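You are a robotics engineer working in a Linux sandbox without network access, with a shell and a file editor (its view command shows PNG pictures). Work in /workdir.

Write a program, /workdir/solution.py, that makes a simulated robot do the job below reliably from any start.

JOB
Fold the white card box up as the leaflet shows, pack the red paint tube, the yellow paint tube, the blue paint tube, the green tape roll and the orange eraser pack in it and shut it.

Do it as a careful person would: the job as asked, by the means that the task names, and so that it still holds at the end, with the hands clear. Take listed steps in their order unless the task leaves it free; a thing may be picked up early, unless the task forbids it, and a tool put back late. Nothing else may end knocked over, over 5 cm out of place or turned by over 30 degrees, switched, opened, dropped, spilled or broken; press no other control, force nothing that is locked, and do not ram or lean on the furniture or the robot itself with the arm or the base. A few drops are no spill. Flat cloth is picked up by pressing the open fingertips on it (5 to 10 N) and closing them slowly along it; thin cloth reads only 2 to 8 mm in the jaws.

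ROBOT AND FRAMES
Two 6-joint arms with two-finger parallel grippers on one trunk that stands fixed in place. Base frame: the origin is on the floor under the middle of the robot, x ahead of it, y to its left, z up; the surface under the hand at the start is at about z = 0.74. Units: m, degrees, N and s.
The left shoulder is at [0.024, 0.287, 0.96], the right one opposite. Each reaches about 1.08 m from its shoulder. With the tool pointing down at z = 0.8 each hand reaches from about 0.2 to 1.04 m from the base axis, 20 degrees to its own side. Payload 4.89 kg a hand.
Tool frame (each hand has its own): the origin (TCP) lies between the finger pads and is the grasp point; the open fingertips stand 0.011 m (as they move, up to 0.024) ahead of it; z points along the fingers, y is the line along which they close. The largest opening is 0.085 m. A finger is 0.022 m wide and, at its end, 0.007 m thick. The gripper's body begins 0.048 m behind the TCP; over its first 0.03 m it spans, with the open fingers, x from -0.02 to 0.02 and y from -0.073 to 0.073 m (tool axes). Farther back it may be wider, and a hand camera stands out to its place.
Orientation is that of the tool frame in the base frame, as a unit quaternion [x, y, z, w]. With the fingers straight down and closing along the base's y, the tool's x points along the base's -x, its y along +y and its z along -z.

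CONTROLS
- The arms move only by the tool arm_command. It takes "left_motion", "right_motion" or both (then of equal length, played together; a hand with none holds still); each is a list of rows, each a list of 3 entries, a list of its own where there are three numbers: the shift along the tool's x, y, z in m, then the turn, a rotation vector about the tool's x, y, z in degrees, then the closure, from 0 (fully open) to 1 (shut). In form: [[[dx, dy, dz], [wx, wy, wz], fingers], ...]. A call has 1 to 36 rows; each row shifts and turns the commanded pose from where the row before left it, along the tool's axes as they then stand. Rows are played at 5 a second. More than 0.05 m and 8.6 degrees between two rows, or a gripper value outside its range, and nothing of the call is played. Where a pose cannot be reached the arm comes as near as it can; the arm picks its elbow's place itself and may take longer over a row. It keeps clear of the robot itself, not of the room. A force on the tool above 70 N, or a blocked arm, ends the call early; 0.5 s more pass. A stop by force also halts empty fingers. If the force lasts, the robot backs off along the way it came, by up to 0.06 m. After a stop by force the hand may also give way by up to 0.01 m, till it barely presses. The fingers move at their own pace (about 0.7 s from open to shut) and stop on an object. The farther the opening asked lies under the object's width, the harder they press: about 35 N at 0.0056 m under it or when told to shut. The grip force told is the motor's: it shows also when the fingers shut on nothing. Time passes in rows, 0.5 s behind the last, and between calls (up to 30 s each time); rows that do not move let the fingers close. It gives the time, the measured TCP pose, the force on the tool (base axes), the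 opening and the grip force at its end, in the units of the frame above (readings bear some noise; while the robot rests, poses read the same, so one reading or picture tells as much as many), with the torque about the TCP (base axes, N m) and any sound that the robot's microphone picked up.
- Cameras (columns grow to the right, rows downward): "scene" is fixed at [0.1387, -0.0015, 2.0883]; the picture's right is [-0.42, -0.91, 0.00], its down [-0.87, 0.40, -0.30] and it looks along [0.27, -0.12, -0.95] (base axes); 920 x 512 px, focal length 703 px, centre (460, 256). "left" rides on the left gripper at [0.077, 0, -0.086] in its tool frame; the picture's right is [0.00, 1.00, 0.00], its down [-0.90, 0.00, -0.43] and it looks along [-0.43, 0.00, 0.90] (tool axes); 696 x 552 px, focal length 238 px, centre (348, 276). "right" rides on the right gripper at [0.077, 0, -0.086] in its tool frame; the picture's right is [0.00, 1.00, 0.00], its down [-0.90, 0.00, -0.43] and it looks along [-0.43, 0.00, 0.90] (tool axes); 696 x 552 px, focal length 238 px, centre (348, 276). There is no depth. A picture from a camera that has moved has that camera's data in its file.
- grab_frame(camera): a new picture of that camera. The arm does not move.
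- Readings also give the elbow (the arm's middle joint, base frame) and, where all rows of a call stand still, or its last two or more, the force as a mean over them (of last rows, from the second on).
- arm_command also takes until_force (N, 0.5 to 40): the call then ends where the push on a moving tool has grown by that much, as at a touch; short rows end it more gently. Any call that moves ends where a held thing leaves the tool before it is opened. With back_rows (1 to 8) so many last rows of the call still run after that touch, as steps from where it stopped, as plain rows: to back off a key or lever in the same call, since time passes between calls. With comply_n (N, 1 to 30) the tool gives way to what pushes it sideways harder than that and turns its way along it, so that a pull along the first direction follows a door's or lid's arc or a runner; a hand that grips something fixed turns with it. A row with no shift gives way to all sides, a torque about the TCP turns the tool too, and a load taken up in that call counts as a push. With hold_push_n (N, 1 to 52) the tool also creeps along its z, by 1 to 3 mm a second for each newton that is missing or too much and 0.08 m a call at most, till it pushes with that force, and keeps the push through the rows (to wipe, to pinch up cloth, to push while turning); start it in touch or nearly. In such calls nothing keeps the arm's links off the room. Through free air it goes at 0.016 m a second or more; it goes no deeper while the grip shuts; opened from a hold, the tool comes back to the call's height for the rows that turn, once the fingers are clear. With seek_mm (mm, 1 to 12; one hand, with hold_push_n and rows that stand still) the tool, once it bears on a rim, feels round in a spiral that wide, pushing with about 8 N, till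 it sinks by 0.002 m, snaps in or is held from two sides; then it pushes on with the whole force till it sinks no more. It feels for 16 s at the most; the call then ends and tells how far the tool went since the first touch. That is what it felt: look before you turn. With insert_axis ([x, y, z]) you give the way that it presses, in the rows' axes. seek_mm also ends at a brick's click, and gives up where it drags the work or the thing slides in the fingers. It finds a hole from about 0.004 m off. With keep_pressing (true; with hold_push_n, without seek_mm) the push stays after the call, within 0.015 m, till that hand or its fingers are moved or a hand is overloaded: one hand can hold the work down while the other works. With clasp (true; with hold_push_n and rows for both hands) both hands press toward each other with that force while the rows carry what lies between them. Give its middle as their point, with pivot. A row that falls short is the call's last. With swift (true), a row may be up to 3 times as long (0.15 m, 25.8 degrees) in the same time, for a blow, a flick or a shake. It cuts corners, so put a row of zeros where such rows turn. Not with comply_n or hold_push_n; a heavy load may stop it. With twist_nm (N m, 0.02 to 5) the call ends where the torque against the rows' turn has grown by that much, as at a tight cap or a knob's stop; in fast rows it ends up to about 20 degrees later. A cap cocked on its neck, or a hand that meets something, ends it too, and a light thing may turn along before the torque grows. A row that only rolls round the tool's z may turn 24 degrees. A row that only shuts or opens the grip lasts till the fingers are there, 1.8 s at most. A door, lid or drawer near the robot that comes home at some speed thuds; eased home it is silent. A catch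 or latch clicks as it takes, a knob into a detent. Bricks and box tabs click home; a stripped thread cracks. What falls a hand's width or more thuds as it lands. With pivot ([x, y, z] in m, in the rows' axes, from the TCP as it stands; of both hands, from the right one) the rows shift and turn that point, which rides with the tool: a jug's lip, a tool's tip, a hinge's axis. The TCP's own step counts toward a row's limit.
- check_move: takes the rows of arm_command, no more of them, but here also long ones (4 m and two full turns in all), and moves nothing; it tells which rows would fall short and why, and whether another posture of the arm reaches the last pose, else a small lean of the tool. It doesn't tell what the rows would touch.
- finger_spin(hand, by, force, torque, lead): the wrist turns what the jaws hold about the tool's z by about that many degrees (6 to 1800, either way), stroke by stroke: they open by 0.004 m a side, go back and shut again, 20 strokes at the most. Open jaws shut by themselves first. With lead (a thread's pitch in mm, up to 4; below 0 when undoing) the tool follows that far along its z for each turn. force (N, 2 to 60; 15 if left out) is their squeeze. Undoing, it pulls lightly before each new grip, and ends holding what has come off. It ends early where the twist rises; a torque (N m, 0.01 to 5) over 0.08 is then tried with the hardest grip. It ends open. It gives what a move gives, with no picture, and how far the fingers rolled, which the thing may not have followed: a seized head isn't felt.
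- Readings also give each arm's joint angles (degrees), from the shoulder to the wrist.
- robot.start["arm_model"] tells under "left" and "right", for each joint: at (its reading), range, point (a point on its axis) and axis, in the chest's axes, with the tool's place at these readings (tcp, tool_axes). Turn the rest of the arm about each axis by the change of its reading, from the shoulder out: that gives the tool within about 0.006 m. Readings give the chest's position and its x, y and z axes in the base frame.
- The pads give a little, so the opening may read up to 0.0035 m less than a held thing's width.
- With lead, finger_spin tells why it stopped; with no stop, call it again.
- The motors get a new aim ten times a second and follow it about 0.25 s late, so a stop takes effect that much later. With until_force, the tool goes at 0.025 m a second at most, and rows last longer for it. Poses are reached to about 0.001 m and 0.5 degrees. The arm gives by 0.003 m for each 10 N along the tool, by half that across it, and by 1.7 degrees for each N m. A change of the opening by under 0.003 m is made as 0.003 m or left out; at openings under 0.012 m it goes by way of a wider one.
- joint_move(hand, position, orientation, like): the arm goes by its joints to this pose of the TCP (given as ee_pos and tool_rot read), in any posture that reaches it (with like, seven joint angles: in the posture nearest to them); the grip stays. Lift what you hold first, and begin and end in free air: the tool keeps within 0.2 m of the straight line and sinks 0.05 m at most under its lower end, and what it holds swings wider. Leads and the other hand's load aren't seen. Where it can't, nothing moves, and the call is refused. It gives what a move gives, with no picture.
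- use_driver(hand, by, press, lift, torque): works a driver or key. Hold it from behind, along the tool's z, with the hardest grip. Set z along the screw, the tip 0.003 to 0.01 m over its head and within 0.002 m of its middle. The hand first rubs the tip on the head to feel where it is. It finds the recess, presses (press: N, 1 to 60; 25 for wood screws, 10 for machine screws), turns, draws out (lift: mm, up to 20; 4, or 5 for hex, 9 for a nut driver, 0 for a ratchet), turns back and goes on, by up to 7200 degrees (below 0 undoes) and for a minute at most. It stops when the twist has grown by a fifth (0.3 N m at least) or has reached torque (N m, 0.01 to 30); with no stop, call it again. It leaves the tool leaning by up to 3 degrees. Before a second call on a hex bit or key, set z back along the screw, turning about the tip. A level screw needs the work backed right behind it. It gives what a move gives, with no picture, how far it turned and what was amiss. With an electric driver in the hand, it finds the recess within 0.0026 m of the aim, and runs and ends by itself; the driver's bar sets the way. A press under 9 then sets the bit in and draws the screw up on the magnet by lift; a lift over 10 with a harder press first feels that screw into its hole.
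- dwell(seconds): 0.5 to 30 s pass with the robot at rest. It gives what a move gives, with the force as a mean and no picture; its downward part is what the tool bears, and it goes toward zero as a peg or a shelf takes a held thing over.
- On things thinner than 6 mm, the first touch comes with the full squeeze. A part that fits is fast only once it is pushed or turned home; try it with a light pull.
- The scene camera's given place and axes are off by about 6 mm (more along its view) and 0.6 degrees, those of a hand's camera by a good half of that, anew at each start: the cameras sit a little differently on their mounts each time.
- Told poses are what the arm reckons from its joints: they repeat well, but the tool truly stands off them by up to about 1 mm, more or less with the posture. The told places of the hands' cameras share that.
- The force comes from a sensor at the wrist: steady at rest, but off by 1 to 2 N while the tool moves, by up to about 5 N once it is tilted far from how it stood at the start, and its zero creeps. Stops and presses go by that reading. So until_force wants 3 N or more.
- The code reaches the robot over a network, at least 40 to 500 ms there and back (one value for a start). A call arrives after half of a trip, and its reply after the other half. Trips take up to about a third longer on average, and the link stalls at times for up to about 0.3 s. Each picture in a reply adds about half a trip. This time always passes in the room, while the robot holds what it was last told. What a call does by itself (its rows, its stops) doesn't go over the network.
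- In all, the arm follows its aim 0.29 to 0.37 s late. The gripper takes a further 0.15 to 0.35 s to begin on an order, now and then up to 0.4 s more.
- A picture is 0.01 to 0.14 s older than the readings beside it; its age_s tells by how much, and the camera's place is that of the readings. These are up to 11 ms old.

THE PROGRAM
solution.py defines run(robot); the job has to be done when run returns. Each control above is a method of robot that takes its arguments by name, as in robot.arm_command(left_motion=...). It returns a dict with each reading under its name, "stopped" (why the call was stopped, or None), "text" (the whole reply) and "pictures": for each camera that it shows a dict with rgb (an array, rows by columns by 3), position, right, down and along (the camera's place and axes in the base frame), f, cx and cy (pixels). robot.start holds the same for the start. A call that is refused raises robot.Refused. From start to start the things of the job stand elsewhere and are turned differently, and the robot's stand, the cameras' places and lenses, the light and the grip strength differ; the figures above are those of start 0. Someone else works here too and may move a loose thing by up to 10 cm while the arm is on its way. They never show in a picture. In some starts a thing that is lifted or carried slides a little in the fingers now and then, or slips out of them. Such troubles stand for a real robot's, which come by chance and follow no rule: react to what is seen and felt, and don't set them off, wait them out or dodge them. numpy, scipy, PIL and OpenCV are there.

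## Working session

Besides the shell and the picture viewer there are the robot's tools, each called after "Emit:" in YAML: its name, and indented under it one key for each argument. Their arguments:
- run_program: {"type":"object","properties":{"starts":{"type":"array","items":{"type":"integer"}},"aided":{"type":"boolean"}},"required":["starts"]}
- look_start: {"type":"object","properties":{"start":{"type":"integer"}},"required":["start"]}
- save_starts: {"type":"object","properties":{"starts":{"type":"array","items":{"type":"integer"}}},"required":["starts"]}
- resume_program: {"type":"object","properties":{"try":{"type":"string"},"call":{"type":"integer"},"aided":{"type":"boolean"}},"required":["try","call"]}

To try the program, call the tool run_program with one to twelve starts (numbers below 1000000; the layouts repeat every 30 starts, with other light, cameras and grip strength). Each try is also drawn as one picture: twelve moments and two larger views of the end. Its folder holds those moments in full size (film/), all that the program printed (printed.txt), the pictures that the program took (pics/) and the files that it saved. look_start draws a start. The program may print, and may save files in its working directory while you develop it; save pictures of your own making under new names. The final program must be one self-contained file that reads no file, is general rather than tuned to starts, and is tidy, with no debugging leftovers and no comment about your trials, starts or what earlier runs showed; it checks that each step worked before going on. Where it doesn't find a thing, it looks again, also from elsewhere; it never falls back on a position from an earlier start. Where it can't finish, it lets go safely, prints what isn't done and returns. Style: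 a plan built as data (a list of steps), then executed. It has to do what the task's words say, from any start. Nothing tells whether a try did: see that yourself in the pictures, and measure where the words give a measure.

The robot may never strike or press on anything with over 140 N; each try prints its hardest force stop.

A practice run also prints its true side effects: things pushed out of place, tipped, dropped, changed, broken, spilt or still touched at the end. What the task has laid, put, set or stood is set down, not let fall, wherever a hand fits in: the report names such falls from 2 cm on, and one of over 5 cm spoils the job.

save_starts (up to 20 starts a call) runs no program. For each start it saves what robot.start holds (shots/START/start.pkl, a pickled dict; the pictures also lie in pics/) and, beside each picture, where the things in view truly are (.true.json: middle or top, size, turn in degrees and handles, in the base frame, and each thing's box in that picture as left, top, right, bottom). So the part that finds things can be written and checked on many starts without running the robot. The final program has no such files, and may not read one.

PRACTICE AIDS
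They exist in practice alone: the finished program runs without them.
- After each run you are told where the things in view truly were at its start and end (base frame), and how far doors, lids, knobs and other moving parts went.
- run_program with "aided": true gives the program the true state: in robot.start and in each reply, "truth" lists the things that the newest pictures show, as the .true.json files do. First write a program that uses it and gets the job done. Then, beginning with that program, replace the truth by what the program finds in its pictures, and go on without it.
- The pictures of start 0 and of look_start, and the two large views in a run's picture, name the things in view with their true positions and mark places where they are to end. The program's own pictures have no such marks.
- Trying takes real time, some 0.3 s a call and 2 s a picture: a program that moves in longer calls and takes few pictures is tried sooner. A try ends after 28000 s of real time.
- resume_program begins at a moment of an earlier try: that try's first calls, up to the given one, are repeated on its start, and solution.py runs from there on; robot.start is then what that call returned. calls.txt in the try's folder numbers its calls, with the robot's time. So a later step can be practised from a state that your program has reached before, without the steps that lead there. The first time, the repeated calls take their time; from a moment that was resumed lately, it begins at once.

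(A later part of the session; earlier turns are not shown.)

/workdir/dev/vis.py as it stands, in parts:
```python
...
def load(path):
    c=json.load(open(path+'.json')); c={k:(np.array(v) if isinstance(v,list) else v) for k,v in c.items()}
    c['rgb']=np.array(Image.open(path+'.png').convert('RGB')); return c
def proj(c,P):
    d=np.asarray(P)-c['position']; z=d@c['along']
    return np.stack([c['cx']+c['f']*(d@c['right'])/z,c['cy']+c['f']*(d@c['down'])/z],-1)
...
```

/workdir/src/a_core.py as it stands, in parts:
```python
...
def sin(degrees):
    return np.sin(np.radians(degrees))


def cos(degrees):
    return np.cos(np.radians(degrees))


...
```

```bash
cd /workdir; cat dev/fold.py; echo ------; cat dev/e6_lid.py; echo ------; cat dev/e6_tuck.py; echo -----; cat dev/vis.py; echo ----; cat dev/mont.py
```

```text
class Box:
    """Where the box is: the middle of its floor's underside; x to its right side, y to its lid."""

    def __init__(self, origin, yaw):
        self.origin, self.yaw, self.R = np.asarray(origin, float), yaw, turn(UP, yaw)

    def at(self, x, y, z):
        return self.origin + self.R @ vec(x, y, z)

    def along(self, x, y, z=0.0):
        return self.R @ vec(x, y, z)

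    def local(self, p):
        return self.R.T @ (np.asarray(p) - self.origin)


HALF_TIP = 11.0
FINGER = 6.7
HALF_CARD = 1.5
HEEL = (-HALF_TIP, 0)


class Crease:
    """A crease with a shut hand that works on its panel from outside; `camera` is the tool's x."""

    def __init__(self, hinge, out, camera):
        self.hinge, self.out, self.upright = hinge, out, aim(-UP, camera)
        self.nose = -(self.upright.T @ out)[:2] * (HALF_TIP, FINGER)

    def axes(self, lean):
        return turn(np.cross(UP, self.out), lean) @ self.upright

    def corner(self, reach, height, lean=0.0):
        return way(self.hinge + reach * self.out + height * UP, self.axes(lean), 0.0, self.nose)

    def on_panel(self, angle, radius, lean):
        return self.corner(radius * cos(angle) + HALF_CARD * sin(angle),
                           radius * sin(angle) - HALF_CARD * cos(angle), lean)


class Job:
    def __init__(self, robot):
        self.arms = Arms(robot)
        self.box = None
        self.holding = None
        DEV["job"] = self  #DEV

    def locate(self):
        t = self.arms.truth["white card box"]
        self.box = Box([t["centre"][0] * 1000, t["centre"][1] * 1000, 740.0], t["yaw"])

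    def raised(self, hand, height=130.0):
        p, R = self.arms.pose(hand)
        return (vec(p[0], p[1], max(p[2], self.box.origin[2] + height)), R, self.arms.opening[hand])

    def hold(self, hand, spot, ready, away=None, lean=35):
        """`hand` comes to press the card down at `spot`, while the other one goes to `ready`."""
        arms = self.arms
        away = unit(self.box.along(*(away or (-1 if hand == "left" else 1, 0))))
        R = aim(-sin(lean) * away - cos(lean) * UP, -away)
        spot = self.box.at(*spot, 0)
        arms.move({h: [self.raised(h)] for h in HANDS}, loaded=True)
        arms.move({hand: arms.route(hand, way(spot + 110 * UP, R, 0, HEEL)) + [way(spot + 12 * UP, R, 0, HEEL)],
                   other(hand): arms.route(other(hand), ready)})
        arms.move({hand: [way(spot - 6 * UP, R, 0, HEEL)]}, speed=30)

    def feel_edge(self, hand, crease, length):
        """Slides a fingertip along the table against the panel's edge and moves the hinge to suit."""
        arms = self.arms
        arms.move({hand: [crease.corner(length + 7, 60), crease.corner(length + 7, 5)]})
        path = [crease.corner(length + 6, -2)]
        for reach in length - np.arange(3.5, 13, 3):
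            arms.move({hand: path + [crease.corner(reach, -2)]}, speed=20, loaded=not path)
            path = []
            if arms.force(hand) @ crease.out > 5:
                crease.hinge = crease.hinge + crease.out * (crease.out @ (arms.pose(hand)[0] - crease.corner(length, -2)[0]))
                return
        raise RuntimeError("no edge")

    def pry(self, hand, crease, length, top=45, preload=6.5, first=28):
        """Raises a flat panel by its edge: a small lift leaves it ajar, a second one gets under it."""
        arms = self.arms
        self.feel_edge(hand, crease, length)
        print("hinge", self.box.local(crease.hinge))  #DEV
        radius = length - preload
        engage = [crease.corner(radius, -2)] * 2
        arc = [crease.on_panel(a, radius, a / 3) for a in np.linspace(0, first, 7)[1:]]
        arms.move({hand: engage + arc}, speed=20, loaded=True)
        show(arms, "first"); devlog(arms, [hand], True)  #DEV
        arms.move({hand: [crease.on_panel(first, length + 4, first / 3), crease.corner(length + 5, 1)]}, speed=30, loaded=True)
        show(arms, "ajar")  #DEV
        radius = length - 4
        engage = [crease.corner(radius, -2)]
        arc = [crease.on_panel(a, radius, min(a, 20)) for a in np.arange(3, top + 1, 3)]
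        arms.move({hand: [crease.corner(length + 3, -2)] + engage + engage + arc}, speed=25)
        show(arms, "second"); devlog(arms, [hand], True)  #DEV

    def overfold(self, hand, crease, radius, angle, seconds=6):
        arms = self.arms
        arc = [crease.on_panel(a, radius, np.clip(160 - a, 0, 20)) for a in np.linspace(70, angle, 12)]
        arms.move({hand: arc}, speed=40, loaded=True)
        show(arms, "reached"); devlog(arms, [hand], True)  #DEV
        arms.wait(seconds)
        devlog(arms, [hand], True)  #DEV
        show(arms, "over")  #DEV
        arms.move({hand: arc[::-2] + [crease.on_panel(55, radius + 25, 20), crease.corner(radius + 15, 75, 10)]}, speed=60, loaded=True)

    def side(self, s):
        out = self.box.along(s, 0)
        hand = "left" if out[1] > 0 else "right"
        crease = Crease(self.box.at(s * 96.5, 0, HALF_CARD), out, out)
        self.hold(other(hand), (-s * 25, 0), crease.corner(51, 100))
        snap(self.arms)  #DEV
        self.pry(hand, crease, 45)
        self.overfold(hand, crease, 39, 162)
        show(self.arms, "rest")  #DEV

    def ear_path(self, hand, s, e, angle):
        box = self.box
        flat = box.along(0, e)
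        R = Crease(box.origin, box.along(s, 0), box.along(s, 0)).axes(5)

        def pushing(a, gap=0.0, radius=33.0):
            lean = np.interp(a, (40, 85, 120), (90, 78, 82))
            up = box.along(s * cos(lean), 0, sin(lean))
            inward = box.along(-s * sin(lean), 0, cos(lean))
            hinge = box.at(s * 96.5, e * 65.6, HALF_CARD) + 16 * up
            normal = cos(a) * inward - sin(a) * flat
            thick = HALF_TIP * abs(cos(a)) + 8 * abs(sin(a))
            return way(hinge + radius * (cos(a) * flat + sin(a) * inward) - (HALF_CARD + thick + gap) * normal, R)
        above = lambda w: (w[0] + 48 * UP, w[1], w[2])
        start = pushing(-45, 6)
        return ([above(start), start], [pushing(a) for a in np.linspace(-45, angle, 20)],
                [pushing(a) for a in np.linspace(angle, 70, 7)[1:]] + [above(pushing(70))])

    def ears(self, s, first_hold):
        hand = "left" if self.box.along(s, 0)[1] > 0 else "right"
        for e, angle in ((1, 162), (-1, 154)):
            approach, sweep, back = self.ear_path(hand, s, e, angle)
            if first_hold and e == 1:
                self.hold(other(hand), (-s * 25, 0), (approach[0][0] + 30 * UP, *approach[0][1:]))
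            self.arms.move({hand: approach})
            self.arms.move({hand: sweep}, speed=60)
            self.arms.wait(5)
            snap(self.arms, "ear over")  #DEV
            self.arms.move({hand: back}, speed=80, loaded=True)
            show(self.arms, "ear rest")  #DEV

    def front(self):
        arms, box = self.arms, self.box
        hand, x = "right", 24
        crease = Crease(box.at(x, -69, HALF_CARD), box.along(0, -1), box.along(1, 0))
        self.hold(other(hand), (-42, 10), crease.corner(101, 100), (-0.4, 1), 25)
        snap(self.arms)  #DEV
        self.pry(hand, crease, 95.3, top=48, preload=4.0)
        for a, r in ((55, 86), (62, 82), (70, 80), (80, 80), (90, 80)):
            arms.move({hand: [crease.on_panel(a, r, 20 if a < 80 else 10)]}, speed=40, loaded=True)
            show(arms, a)  #DEV
        snap(self.arms)  #DEV
        self.roll_over(hand, crease, x)

    def roll_over(self, hand, crease, x):
        arms, box = self.arms, self.box

        def on_inner(a, r=30.0):
            return (-67 + 6.1 * sin(a / 2) + r * sin(a) - HALF_CARD * cos(a),
                    46.8 + 6.1 * cos(a / 2) + r * cos(a) + HALF_CARD * sin(a))
        for a in (15, 30, 45, 60, 72, 84):
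            y, z = on_inner(a)
            arms.move({hand: [crease.corner(-69 - y, z - HALF_CARD, 0)]}, speed=30, loaded=True)
            show(arms, a)  #DEV
        snap(self.arms)  #DEV
        inner = y - FINGER
        jaws = lambda pad, z, w: way(box.at(x, pad - w / 2, z), crease.upright, w)
        arms.move({hand: [jaws(inner, z, w) for w in np.linspace(0, 36, 10)]}, speed=30, loaded=True)
        snap(self.arms, "open")  #DEV
        for z in (45, 35, 27, 20):
            arms.move({hand: [jaws(inner, z, 36)]}, speed=30, loaded=True)
            show(arms, z)  #DEV
        snap(self.arms, "down")  #DEV
        for w in (30, 25, 20, 16, 12, 9):
            arms.move({hand: [jaws(-70.5 + w, 20, w)] * 3}, speed=30, loaded=True)
            show(arms, w); print(arms.state[hand + "_finger_force"])  #DEV
        snap(self.arms, "pinched")  #DEV

    def flap(self, hinge, out, camera, length, angle, hand, spot, away):
        crease = Crease(self.box.at(*hinge, HALF_CARD), self.box.along(*out), self.box.along(*camera))
        self.hold(other(hand), spot, crease.corner(length + 6, 100), away)
        snap(self.arms)  #DEV
        self.pry(hand, crease, length)
        self.overfold(hand, crease, length - 6, angle)
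        show(self.arms, "rest")  #DEV
------
def touch(point,R,toward):
    return way(point,R,0,np.sign(np.round(R.T@toward,3))[:2]*(HALF_TIP,FINGER))
def run(robot):
    J=Job(robot); arms=a=J.arms
    box=J.box=Box([440.5,21,740.],-91)
    a.opening={'left':0.0,'right':0.0}; hand='right'
    DEV['log']=False; X=0
    def flap(theta,w,d=0):
        T=turn(box.along(1,0),theta); up=box.along(0,cos(62),sin(62))
        R=T@aim(-up,box.along(1,0))
        return way(box.at(X,69,1.5)+T@(box.along(0,173)+(16+d)*up),R,w)
    away=box.along(-1,0); R=aim(-sin(35)*away-cos(35)*UP, -away)
    top=lambda z,x=-88: touch(box.at(x,-67,48.3+z),R,-UP)
    a.move({h:[J.raised(h)] for h in HANDS},loaded=True)
    a.move({'left':a.route('left',top(70))+[top(8)],'right':a.route('right',flap(0,25,70))})
    a.move({'left':[top(-11)]},speed=30); devlog(a,['left'],True)
    a.move({hand:[flap(0,25)]+[flap(0,0)]*5})
    snap(a,'pinch flap',('left',))
    a.move({hand:[flap(t,0) for t in np.linspace(0,75,16)[1:]]},speed=100,loaded=True); a.wait(2); show(a,75)
    a.move({hand:[flap(t,0) for t in np.linspace(75,30,8)[1:]]},speed=100,loaded=True)
    a.move({hand:[flap(30,25)]*4+[flap(30,25,50)]},loaded=True); show(a,'let go')
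    cr = Crease(box.at(X,69, HALF_CARD), box.along(0,1), box.along(1,0))
    def carry(t,lean=35,gap=0):
        e=max(t,90-lean)
        return cr.corner(174*cos(t)-18*cos(e)+gap,174*sin(t)-18*sin(e),lean)
    a.move({hand:[cr.corner(185,160,20),carry(24,35,30),carry(24,35,8)]})
    a.move({hand:[carry(an,np.interp(an,(45,90),(35,20))) for an in range(30,91,10)]},speed=80,loaded=True); show(a,90)
    cr = Crease(box.at(X,69, 46.3), box.along(0,1), box.along(1,0))
    a.move({hand:[cr.on_panel(an,np.interp(an,(120,155),(108,118)),np.interp(an,(90,135),(20,0))) for an in (100,112,124,135,145,155)]},speed=80,loaded=True)
    snap(a,'over',('left','right'))
    away=unit(box.along(-1,0.8)); RA=aim(-sin(35)*away-cos(35)*UP,-away)
    stop=lambda y,z,x=-15: touch(box.at(x,y,z),RA,box.along(0,-1))
    a.move({'left':[top(5),top(20,-125)]},speed=60,loaded=True); show(a,'holder off')
    a.move({'left':[stop(0,70,-140),stop(90,70,-130),stop(90,32)]})
    snap(a,'behind',('right','left'))
------
def run(robot):
    J=Job(robot); arms=a=J.arms
    box=J.box=Box([440.5,21,740.],-91)
    W=50; a.opening={'left':0.0,'right':W}; hand='right'
    axes=lambda lean: turn(box.along(1,0),lean)@aim(-UP,box.along(1,0))
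    def ridge(g,phi,r,w=W,push=0):
        H=vec(69-128.2*cos(g),46.3+128.2*sin(g)); d=vec(-cos(g-phi),sin(g-phi)); n=vec(d[1],-d[0])
        P=H+r*d+HALF_CARD*n+(push,0)
        lean=np.degrees(np.arcsin((r*sin(phi)+HALF_CARD*(1-cos(phi)))/W))-g if r>0 else 0
        return way(box.at(0,*P),axes(lean),w,(0,w/2))
    away=unit(box.along(-1,0.8)); RA=aim(-sin(35)*away-cos(35)*UP,-away)
    stop=lambda y,z,x=-15: way(box.at(x,y,z),RA,0,np.sign(RA.T@box.along(0,-1))[:2]*(HALF_TIP,FINGER))
    DEV['log']=True
    path=[ridge(g,phi,r,push=push) for g,phi,r,push in ((25,85,23,3),(23,103,22,5),(20,106,22,5),(16,104,22,5),(12,101,19,4))]
    a.move({hand:path},speed=30); snap(a,'in',('right',))
    a.move({hand:[ridge(8.5,97,13,push=1)]},speed=30,loaded=True); snap(a,8.5,('right',))
    for z,lean in ((52,-1),(52,-5),(51.5,-8)):
        a.move({hand:[way(box.at(0,-63.5,z),axes(lean),W,(0,W/2))]},speed=30,loaded=True); snap(a,lean,('right',))
    a.wait(6)
    DEV['log']=False
    p,R=a.pose(hand)
    a.move({hand:[(p+20*UP,R,W)]},speed=20,loaded=True); snap(a,'up',('right',))
    a.move({'left':[stop(90,32)]},speed=30); show(a,'stop off')
    a.move({h:[J.raised(h,220)] for h in HANDS},loaded=True,speed=80); snap(a,'clear',('right',))
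    a.wait(30); snap(a,'end',('scene','right'))
-----
import numpy as np, cv2, json
from PIL import Image
def load(path):
    c=json.load(open(path+'.json')); c={k:(np.array(v) if isinstance(v,list) else v) for k,v in c.items()}
    c['rgb']=np.array(Image.open(path+'.png').convert('RGB')); return c
def proj(c,P):
    d=np.asarray(P)-c['position']; z=d@c['along']
    return np.stack([c['cx']+c['f']*(d@c['right'])/z,c['cy']+c['f']*(d@c['down'])/z],-1)
def ortho(c,o,yaw,xr,yr,res,z):
    xs=np.arange(xr[0],xr[1],res); ys=np.arange(yr[1],yr[0],-res)
    X,Y=np.meshgrid(xs,ys); a=np.radians(yaw)
    P=np.stack([o[0]+np.cos(a)*X-np.sin(a)*Y,o[1]+np.sin(a)*X+np.cos(a)*Y,np.full_like(X,z)],-1)
    uv=proj(c,P).astype(np.float32)-0.5
    return cv2.remap(c['rgb'],uv[...,0],uv[...,1],cv2.INTER_CUBIC)
----
import sys,glob
from PIL import Image
# usage: mont.py RUNPREFIX i j k ... (indices into sorted pics; f3 = film frame 3) [s=scale]
d=glob.glob(f'/workdir/runs/{sys.argv[1]}_*')[0]
P=sorted(glob.glob(d+'/pics/*.png')); F=sorted(glob.glob(d+'/film/*.png'))
sc=1.0; cols=2; fs=[]
for a in sys.argv[2:]:
    if a.startswith('s='): sc=float(a[2:])
    elif a.startswith('c='): cols=int(a[2:])
    elif a[0]=='f': fs.append(F[int(a[1:])])
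    else: fs.append(P[int(a)])
ims=[Image.open(f).convert('RGB') for f in fs]; ims=[i.resize((int(i.width*sc),int(i.height*sc)),Image.LANCZOS) for i in ims]
w=max(i.width for i in ims); h=max(i.height for i in ims); cols=min(cols,len(ims))
W=Image.new('RGB',(w*cols,h*((len(ims)+cols-1)//cols)))
for k,i in enumerate(ims): W.paste(i,((k%cols)*w,(k//cols)*h))
W.save('/workdir/pics/m.png'); print([f.split('/')[-1] for f in fs],len(P))
```

```bash
cd /workdir; cat dev/core.py; echo -----; cat dev/devtools.py; echo ----; cat dev/e6.py; echo ----; cat dev/e7.py; echo; diff dev/fold.py dev/fold7.py; cat shots/0/pics/000_scene.true.json | head -120
```

```text
import numpy as np
import cv2
from scipy.spatial.transform import Rotation

HANDS = ("left", "right")
UP = np.array([0.0, 0.0, 1.0])
FULL = 85.3
SHOULDER = {"left": np.array([24.0, 287.0]), "right": np.array([24.0, -287.0])}


def vec(*a):
    return np.array(a, float)


def unit(v):
    v = np.asarray(v, float)
    return v / np.linalg.norm(v)


def sin(d):
    return np.sin(np.radians(d))


def cos(d):
    return np.cos(np.radians(d))


def turn(axis, degrees):
    return Rotation.from_rotvec(unit(axis) * np.radians(degrees)).as_matrix()


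def angle_between(a, b):
    return np.degrees(Rotation.from_matrix(a.T @ b).magnitude())


def aim(z, x):
    """Tool axes with the fingers along z and the camera on the side of x."""
    z = unit(z)
    x = unit(np.asarray(x, float) - z * np.dot(z, x))
    return np.column_stack([x, np.cross(z, x), z])


def other(hand):
    return HANDS[hand == "left"]


def own_side(hand):
    return vec(0, 1 if hand == "left" else -1, 0)


def tip_length(opening):
    return 24.2 - 61.0 * (1 - np.sqrt(1 - ((opening / 2 - 5) / 61.0) ** 2))


def way(point, R, opening=0.0, offset=(0.0, 0.0)):
    """Waypoint that puts a point of the fingertips' end plane on `point`."""
    return (np.asarray(point, float) - R @ vec(offset[0], offset[1], tip_length(opening)), R, opening)


class Arms:
    """Both arms, driven through waypoints (TCP place, tool axes, opening) in the base frame, mm."""

    def __init__(self, robot):
        self.robot = robot
        self.state = robot.start
        self.aimed = {h: self.pose(h) for h in HANDS}
        self.opening = {h: min(self.width(h), FULL) for h in HANDS}
        self.truth = {}; self.note(robot.start); self.n = 0  #DEV

    def note(self, rep):  #DEV
        self.seen = [t["name"] for t in rep.get("truth") or []]  #DEV
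        self.truth.update({t["name"]: t for t in rep.get("truth") or []})  #DEV

    def pose(self, hand):
        return (1000 * np.array(self.state[hand + "_ee_pos"]),
                Rotation.from_quat(self.state[hand + "_tool_rot"]).as_matrix())

    def tip(self, hand):
        p, R = self.pose(hand)
        return p + R[:, 2] * tip_length(self.width(hand))

    def width(self, hand):
        return 1000 * self.state[hand + "_width"]

    def force(self, hand):
        return np.array(self.state[hand + "_contact_force"])

    def wait(self, seconds):
        self.state = self.robot.dwell(seconds=seconds)
        self.note(self.state); self.n += 1  #DEV

    def picture(self, camera):
        rep = self.robot.grab_frame(camera=camera); self.note(rep); self.n += 1  #DEV
        return rep["pictures"][camera]

    def _sample(self, paths, speed, spin):
        now = {h: (*self.aimed[h], self.opening[h]) for h in paths}
        rows = {h: [] for h in paths}
        for i in range(max(map(len, paths.values()))):
            goal = {h: path[min(i, len(path) - 1)] for h, path in paths.items()}
            count = int(np.ceil(max(max(np.linalg.norm(goal[h][0] - now[h][0]) / min(speed / 5, 48),
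                                        angle_between(now[h][1], goal[h][1]) / min(spin / 5, 8.4), 0.5)
                                    for h in paths)))
            for h in paths:
                (p, R, w), (q, Q, v) = now[h], goal[h]
                roll = Rotation.from_matrix(R.T @ Q).as_rotvec()
                rows[h] += [(p + (q - p) * t, R @ Rotation.from_rotvec(roll * t).as_matrix(), w + (v - w) * t)
                            for t in np.arange(1, count + 1) / count]
            now = goal
        return rows

    def move(self, paths, speed=230.0, spin=42.0, loaded=False, **options):
        """Plays the paths; `loaded` says that the hands begin in contact, pushed off their aim."""
        if not loaded:
            self.aimed.update({h: self.pose(h) for h in paths})
        rows = self._sample(paths, speed, spin)
        for first in range(0, max(map(len, rows.values())), 36):
            motion = {}
            for h in paths:
                motion[h + "_motion"] = []
                for q, Q, w in rows[h][first:first + 36]:
                    p, R = self.aimed[h]
                    motion[h + "_motion"].append([(R.T @ (q - p) / 1000).tolist(),
                                                  Rotation.from_matrix(R.T @ Q).as_rotvec(degrees=True).tolist(),
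                                                  float(np.clip(1 - w / FULL, 0, 1))])
                    self.aimed[h], self.opening[h] = (q, Q), w
            self.state = self.robot.arm_command(**motion, **options)
            self.note(self.state); self.n += 1; devlog(self, paths)  #DEV
            if self.state["stopped"] or "short by" in self.state["text"]:
                self.aimed.update({h: self.pose(h) for h in paths})
                return False
        return True

    def roll(self, hand, p, R):
        """How far the camera stands round from facing its shoulder; the wrist ends near 175 degrees."""
        home = SHOULDER[hand] - p[:2]
        x = Rotation.align_vectors([-UP], [R[:, 2]])[0].apply(R[:, 0])
        return np.degrees(np.arctan2(home[0] * x[1] - home[1] * x[0], home @ x[:2]))

    def route(self, hand, goal):
        """Two waypoints to `goal` that turn the wrist the way that it can go."""
        (p, R), (q, Q, w) = self.pose(hand), goal
        middle = (p + q) / 2
        home = vec(*(SHOULDER[hand] - middle[:2]), 0)
        roll = (self.roll(hand, p, R) + self.roll(hand, q, Q)) / 2
        return [(middle, aim(R[:, 2] + Q[:, 2], turn(UP, roll) @ home), w), goal]
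-----
np.set_printoptions(precision=1, suppress=True, linewidth=160)
DEV = {"log": True, "job": None}
def devlog(a, paths, force=False):
    J = DEV["job"]; st = a.state["stopped"]; txt = a.state["text"]
    extra = " ".join(l for l in txt.split("\n") if any(k in l for k in ("sound", "heard", "short", "click")))[:160]
    if not (DEV["log"] or st or extra or force): return
    f = lambda v: "(" + " ".join(f"{x:.1f}" for x in v) + ")"
    print(f"[{a.n}] t={a.state['time']:.0f}", " | ".join(
        f"{h[0]} tip{f(J.box.local(a.tip(h)))} e{f(J.box.R.T @ (a.pose(h)[0] - a.aimed[h][0]))} F{f(J.box.R.T @ a.force(h))} w{a.width(h):.1f}" for h in paths), (st or "")[:110], extra)
def show(a, tag=""):
    t = a.truth.get("white card box", {})
    print(f"   ({a.n})", tag, "box", t.get("centre"), t.get("yaw"), t.get("tilt"), " ".join(
        "".join(w[0] for w in n[15:].split()) + "=%.0f" % a.truth[n]["now"] for n in sorted(a.seen)
        if "now" in a.truth[n] and n.startswith("white") and abs(a.truth[n]["now"]) > 0.5))
def snap(a, tag="", cams=HANDS):
    for c in cams: a.picture(c)
    show(a, tag)
----
def run(robot):
    J=Job(robot); arms=a=J.arms
    box=J.box=Box([440.5,21,740.],-91)
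    W=50; a.opening={'left':0.0,'right':W}; hand='right'
    axes=lambda lean: turn(box.along(1,0),lean)@aim(-UP,box.along(1,0))
    def ridge(g,phi,r,w=W,push=0):
        H=vec(69-128.2*cos(g),46.3+128.2*sin(g)); d=vec(-cos(g-phi),sin(g-phi)); n=vec(d[1],-d[0])
        P=H+r*d+HALF_CARD*n+(push,0)
        lean=np.degrees(np.arcsin((r*sin(phi)+HALF_CARD*(1-cos(phi)))/W))-g if r>0 else 0
        return way(box.at(0,*P),axes(lean),w,(0,w/2))
    away=unit(box.along(-1,0.8)); RA=aim(-sin(35)*away-cos(35)*UP,-away)
    stop=lambda y,z,x=-15: way(box.at(x,y,z),RA,0,np.sign(RA.T@box.along(0,-1))[:2]*(HALF_TIP,FINGER))
    DEV['log']=True
    path=[ridge(g,phi,r,push=push) for g,phi,r,push in ((25,85,23,3),(23,103,22,5),(20,106,22,5),(16,104,22,5),(12,101,19,4))]
    a.move({hand:path},speed=30); snap(a,'in',('right',))
    a.move({hand:[ridge(8.5,97,13,push=1)]},speed=30,loaded=True); snap(a,8.5,('right',))
    for z,lean in ((52,-1),(52,-5),(51.5,-8)):
        a.move({hand:[way(box.at(0,-63.5,z),axes(lean),W,(0,W/2))]},speed=30,loaded=True); snap(a,lean,('right',))
    a.wait(6)
    DEV['log']=False
    p,R=a.pose(hand)
    a.move({hand:[(p+20*UP,R,W)]},speed=20,loaded=True); snap(a,'up',('right',))
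    a.move({'left':[stop(90,32)]},speed=30); show(a,'stop off')
    a.move({h:[J.raised(h,220)] for h in HANDS},loaded=True,speed=80); snap(a,'clear',('right',))
    a.wait(30); snap(a,'end',('scene','right'))
----
def run(robot):
    J=Job(robot); a=J.arms; DEV['log']=False
    J.locate(); J.side(-1)

65c65
<         arms.move({hand: [way(spot - 6 * UP, R, 0, HEEL)]}, speed=30)
---
>         arms.move({hand: [way(spot - 9 * UP, R, 0, HEEL)]}, speed=30)
{"time_s": 0.0, "things": [{"name": "white card box", "centre": [0.572, -0.122, 0.741], "size": [0.193, 0.138, 0.003], "yaw": 109.0, "tilt": 0, "foot_top_z": [0.74, 0.743], "box": [370, 199, 487, 310]}, {"name": "red paint tube", "centre": [0.416, 0.236, 0.75], "size": [0.087, 0.029, 0.019], "yaw": -162.0, "tilt": 0, "foot_top_z": [0.74, 0.759], "box": [269, 378, 305, 419]}, {"name": "white card box inside", "top": [0.571, -0.122, 0.743], "size": [0.166, 0.101], "yaw": 109.0}, {"name": "yellow paint tube", "centre": [0.447, 0.063, 0.75], "size": [0.087, 0.029, 0.019], "yaw": 28.0, "tilt": 0, "foot_top_z": [0.74, 0.759], "box": [347, 330, 390, 366]}, {"name": "blue paint tube", "centre": [0.575, 0.137, 0.75], "size": [0.087, 0.029, 0.019], "yaw": -98.0, "tilt": 0, "foot_top_z": [0.74, 0.759], "box": [285, 294, 330, 317]}, {"name": "green tape roll", "centre": [0.605, -0.315, 0.749], "size": [0.048, 0.048, 0.018], "yaw": -80.0, "tilt": 0, "foot_top_z": [0.74, 0.758], "box": [496, 189, 520, 213]}, {"name": "orange eraser pack", "centre": [0.457, -0.37, 0.749], "size": [0.05, 0.036, 0.018], "yaw": 137.0, "tilt": 0, "foot_top_z": [0.74, 0.758], "box": [553, 237, 578, 267]}, {"name": "leather washer", "centre": [0.535, 0.312, 0.758], "size": [0.018, 0.018, 0.005], "yaw": 90.0, "tilt": 0, "foot_top_z": [0.756, 0.761]}, {"name":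 "brass post bar", "centre": [0.592, 0.312, 0.778], "size": [0.018, 0.054, 0.059], "yaw": -90.0, "tilt": 0, "foot_top_z": [0.748, 0.807]}, {"name": "leather washer", "centre": [0.485, 0.312, 0.758], "size": [0.018, 0.018, 0.005], "yaw": 90.0, "tilt": 0, "foot_top_z": [0.756, 0.761], "box": [231, 377, 241, 387]}, {"name": "white card box right front ear", "centre": [0.622, 0.022, 0.741], "handles": [[0.644, 0.025, 0.741]], "moves": "turns", "axis": [0.33, -0.94, 0.0], "pivot": [0.594, 0.013, 0.741], "now": -0.0, "shut_open": [90.0, 0.0], "box": [340, 244, 370, 276]}, {"name": "white card box right side", "centre": [0.533, -0.009, 0.741], "moves": "turns", "axis": [0.94, 0.33, 0.0], "pivot": [0.54, -0.031, 0.741], "now": 0.0, "shut_open": [90.0, 0.0], "box": [354, 263, 416, 324]}, {"name": "fittings board", "centre": [0.495, 0.312, 0.749], "size": [0.05, 0.26, 0.019], "yaw": -90.0, "tilt": 0, "foot_top_z": [0.74, 0.759], "box": [217, 360, 272, 448]}, {"name": "brass thumb nut", "centre": [0.435, 0.312, 0.754], "size": [0.016, 0.015, 0.013], "yaw": 90.0, "tilt": 0, "foot_top_z": [0.748, 0.761], "box": [240, 402, 251, 411]}, {"name": "brass thumb nut", "centre": [0.385, 0.312, 0.754], "size": [0.016, 0.015, 0.013], "yaw": 90.0, "tilt": 0, "foot_top_z": [0.748, 0.761], "box": [249, 427, 260, 436]}, {"name": "white card box right back ear", "centre": [0.447, -0.04, 0.741], "handles": [[0.43, -0.05, 0.741]], "moves": "turns", "axis": [-0.33, 0.94, 0.0], "pivot": [0.471, -0.031, 0.741], "now": 0.0, "shut_open": [90.0, 0.0], "box": [400, 309, 433, 339]}]}
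```

View /workdir/start0/pics/000_scene.png

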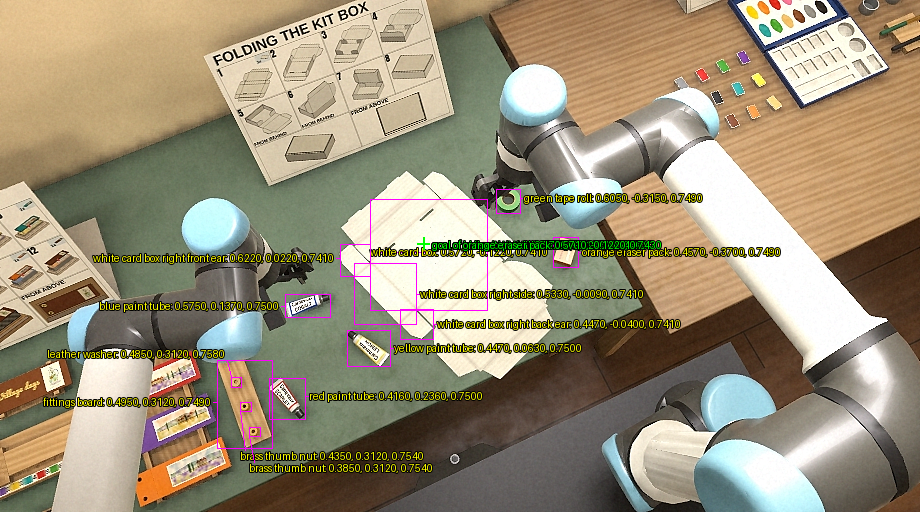

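```bash
cd /workdir; cat > dev/sv.py <<'E'
import pickle,glob,sys,numpy as np
from PIL import Image
ims=[]
for s in sys.argv[1:]:
    d=glob.glob(f'/workdir/runs/042_start{s}')[0]
    V=pickle.load(open(d+'/views.pkl','rb'))
    ims+= [v['pic']['rgb'] for v in V if v['tag']=='survey']
    print(s,{k:(v if k!='rgb' else v.shape) for k,v in V[0]['pic'].items()} if s==sys.argv[1] else '')
W=np.vstack([np.hstack(ims[i:i+2]) for i in range(0,len(ims),2)])
Image.fromarray(W).save('/workdir/pics/m.png')
E
python3 dev/sv.py 9 21
```

```text
9 {'position': array([0.5591, 0.3066, 1.1805]), 'right': array([1.0e+00, 8.0e-04, 2.9e-03]), 'down': array([-5.000e-04, -9.029e-01,  4.297e-01]), 'along': array([ 0.003 , -0.4297, -0.9029]), 'f': 237.9, 'cx': 348.0, 'cy': 276.0, 'age_s': 0.031, 'rgb': (552, 696, 3)}
21 
```

View /workdir/pics/m.png

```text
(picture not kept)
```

```bash
cd /workdir
python3 - <<'E'
import pickle,glob,json,numpy as np
from PIL import Image
V=pickle.load(open('/workdir/runs/042_start10/views.pkl','rb'))
ims=[np.array(Image.fromarray(v['pic']['rgb']).resize((464,368),Image.LANCZOS)) for v in V if v['tag']=='cal']
Image.fromarray(np.vstack([np.hstack(ims[:3]),np.hstack(ims[3:])])).save('/workdir/pics/m.png')
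zs=set()
for s in range(30):
    for c in ('scene','left','right'):
        for t in json.load(open(f'shots/{s}/pics/000_{c}.true.json'))['things']:
            if t['name']=='green tape roll': zs.add(t['foot_top_z'][0])
print(zs)
fs=[pickle.load(open(f'shots/{s}/start.pkl','rb'))['pictures'] for s in range(30)]
print([round(f['left']['f']) for f in fs],[ (f['left']['cx'],f['left']['cy'],f['left']['rgb'].shape) for f in fs[:3]])
E
```

```text
{0.74}
[238, 238, 238, 238, 238, 238, 238, 238, 238, 238, 238, 238, 238, 238, 238, 238, 238, 238, 238, 238, 238, 238, 238, 238, 238, 238, 238, 238, 238, 238] [(348.0, 276.0, (552, 696, 3)), (348.0, 276.0, (552, 696, 3)), (348.0, 276.0, (552, 696, 3))]
```

View /workdir/pics/m.png

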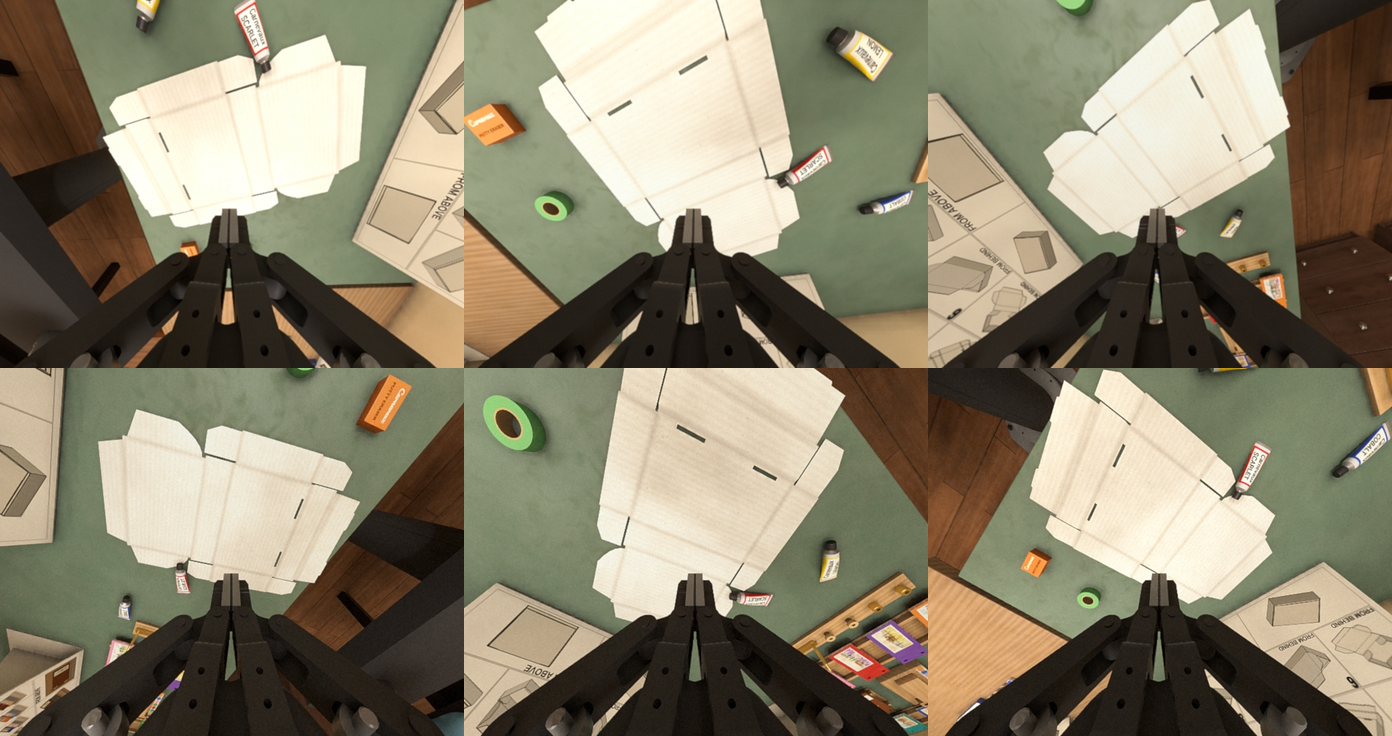

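View /workdir/pics/items.png

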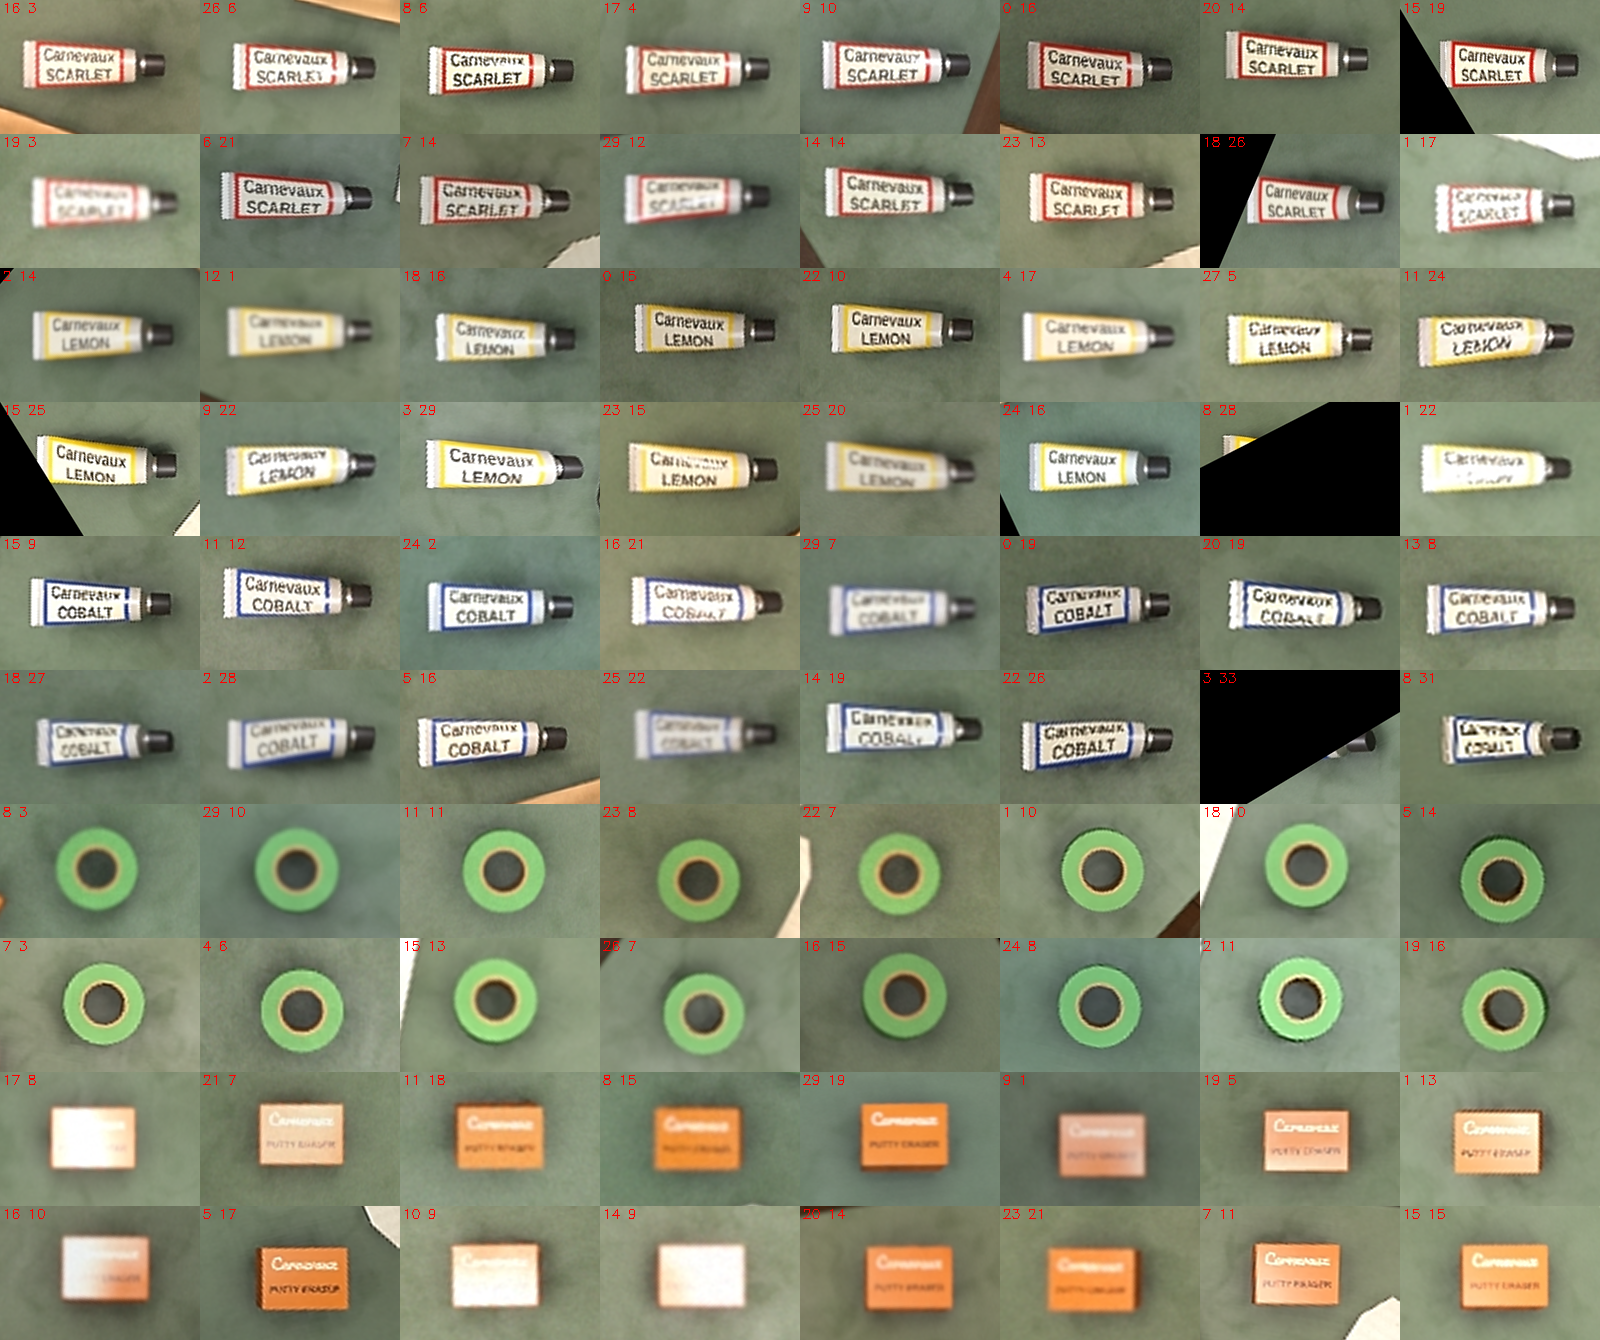

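```bash
cd /workdir; cat > dev/data.py <<'E'
import pickle,glob,json,numpy as np
def truth_of(s):
    T={}
    for c in ('scene','left','right'):
        for t in json.load(open(f'/workdir/shots/{s%30}/pics/000_{c}.true.json'))['things']: T[t['name']]=t
    return T
def starts():
    for s in range(30):
        st=pickle.load(open(f'/workdir/shots/{s}/start.pkl','rb'))
        for h in ('left','right'): yield dict(start=s,hand=h,tag='start',pic=st['pictures'][h],width=85.3,T=truth_of(s))
def views():
    for d in sorted(glob.glob('/workdir/runs/*/views.pkl')):
        s=int(d.split('start')[1].split('/')[0])
        for v in pickle.load(open(d,'rb')):
            T=truth_of(s); T.update({t['name']:t for t in v['truth'] or []}); v.update(start=s,T=T,run=d.split('/')[-2]); yield v
E
cat > /tmp/st.py <<'E'
import sys; sys.path.insert(0,'/workdir/dev')
from data import *; from vis import proj
import cv2
np.set_printoptions(precision=2,suppress=True,linewidth=170)
def samp(v,t,pts,z):
    a=np.radians(t['yaw']); R=np.array([[np.cos(a),-np.sin(a)],[np.sin(a),np.cos(a)]])
    P=np.c_[np.array(t['centre'][:2])+np.array(pts)/1000@R.T,np.full(len(pts),0.74+z/1000)]
    uv=proj(v['pic'],P); ok=(uv[:,0]>2)&(uv[:,0]<693)&(uv[:,1]>2)&(uv[:,1]<295)
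    if ok.sum()<3: return None
    im=cv2.blur(v['pic']['rgb'].astype(np.float32),(3,3))[uv[ok,1].astype(int),uv[ok,0].astype(int)]+4
    return np.median(np.c_[np.log(im[:,0]/im[:,1]),np.log(im[:,2]/im[:,1]),im[:,1]],0)
rows=[]
g=lambda xs,ys:[(x,y) for x in xs for y in ys]
for v in list(views())+list(starts()):
    T=v['T']; b=T['white card box']
    tab=samp(v,b,g((-165,165,-180,180),range(-100,250,20)),0); card=samp(v,b,g(range(-80,80,20),range(-150,230,20)),3)
    if tab is None: continue
    ring=[(18*np.cos(a),18*np.sin(a)) for a in np.arange(0,6.2,.4)]
    r=[card,samp(v,T['green tape roll'],ring,18),samp(v,T['orange eraser pack'],g((-15,0,15),(-8,0,8)),18)]
    r=[np.full(3,np.nan) if x is None else np.r_[x[:2]-tab[:2],x[2]/tab[2]] for x in r]
    rows.append(np.r_[tab,np.concatenate(r)])
    if v['tag']!='start' and v['start'] in (10,29): print(v['start'],v['hand'],rows[-1])
rows=np.array(rows); print('table a b G | card | tape | eraser'); print(np.nanpercentile(rows,[0,5,50,95,100],axis=0))
E
python3 /tmp/st.py
```

```text
10 left [ -0.06  -0.22 137.89   0.06   0.16   1.71    nan    nan    nan    nan    nan    nan]
10 right [ -0.06  -0.21 175.94    nan    nan    nan  -0.21  -0.25   1.37   0.31  -0.25   1.13]
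10 left [ -0.07  -0.24 136.44   0.07   0.16   1.89    nan    nan    nan    nan    nan    nan]
10 left [ -0.06  -0.25 141.     0.09   0.16   1.76    nan    nan    nan   0.43  -0.25   1.26]
10 left [ -0.06  -0.22 147.     0.08   0.14   1.64    nan    nan    nan    nan    nan    nan]
10 right [ -0.06  -0.22 140.78   0.1    0.12   1.63    nan    nan    nan   0.53  -0.58   1.04]
10 right [ -0.06  -0.23 139.67   0.13   0.11   1.56  -0.25  -0.26   1.5     nan    nan    nan]
10 right [ -0.07  -0.24 136.72   0.12   0.13   1.76    nan    nan    nan   0.53  -0.47   1.18]
29 left [ -0.1   -0.13 154.39   0.1    0.11   1.61    nan    nan    nan    nan    nan    nan]
29 right [ -0.13  -0.13 161.56   0.12   0.13   1.58  -0.19  -0.24   1.38   0.51  -0.48   1.06]
29 left [ -0.13  -0.17 107.56   0.16   0.11   1.91    nan    nan    nan    nan    nan    nan]
29 left [ -0.12  -0.17 105.44   0.16   0.1    1.84    nan    nan    nan   0.68  -0.79   1.21]
29 left [ -0.11  -0.13 147.33   0.14   0.08   1.6   -0.27  -0.3    1.43    nan    nan    nan]
29 right [ -0.13  -0.14 129.33   0.14   0.11   1.7     nan    nan    nan   0.64  -0.74   1.1 ]
29 right [ -0.13  -0.13 135.89   0.15   0.08   1.62  -0.26  -0.28   1.56    nan    nan    nan]
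29 right [ -0.14  -0.15 133.06   0.15   0.11   1.69    nan    nan    nan   0.63  -0.66   1.11]
table a b G | card | tape | eraser
[[ -0.18  -0.28  98.22   0.01   0.07   1.47  -0.27  -0.32   0.89   0.06  -0.91   0.98]
 [ -0.13  -0.26 114.94   0.06   0.09   1.57  -0.26  -0.3    1.24   0.08  -0.88   1.03]
 [ -0.08  -0.21 140.89   0.11   0.12   1.69  -0.24  -0.28   1.4    0.45  -0.35   1.19]
 [ -0.03  -0.13 164.61   0.16   0.17   1.87  -0.14  -0.22   1.55   0.67   0.19   1.77]
 [ -0.01  -0.12 176.22   0.18   0.23   1.91   0.12  -0.2    1.57   0.69   0.23   1.86]]
```

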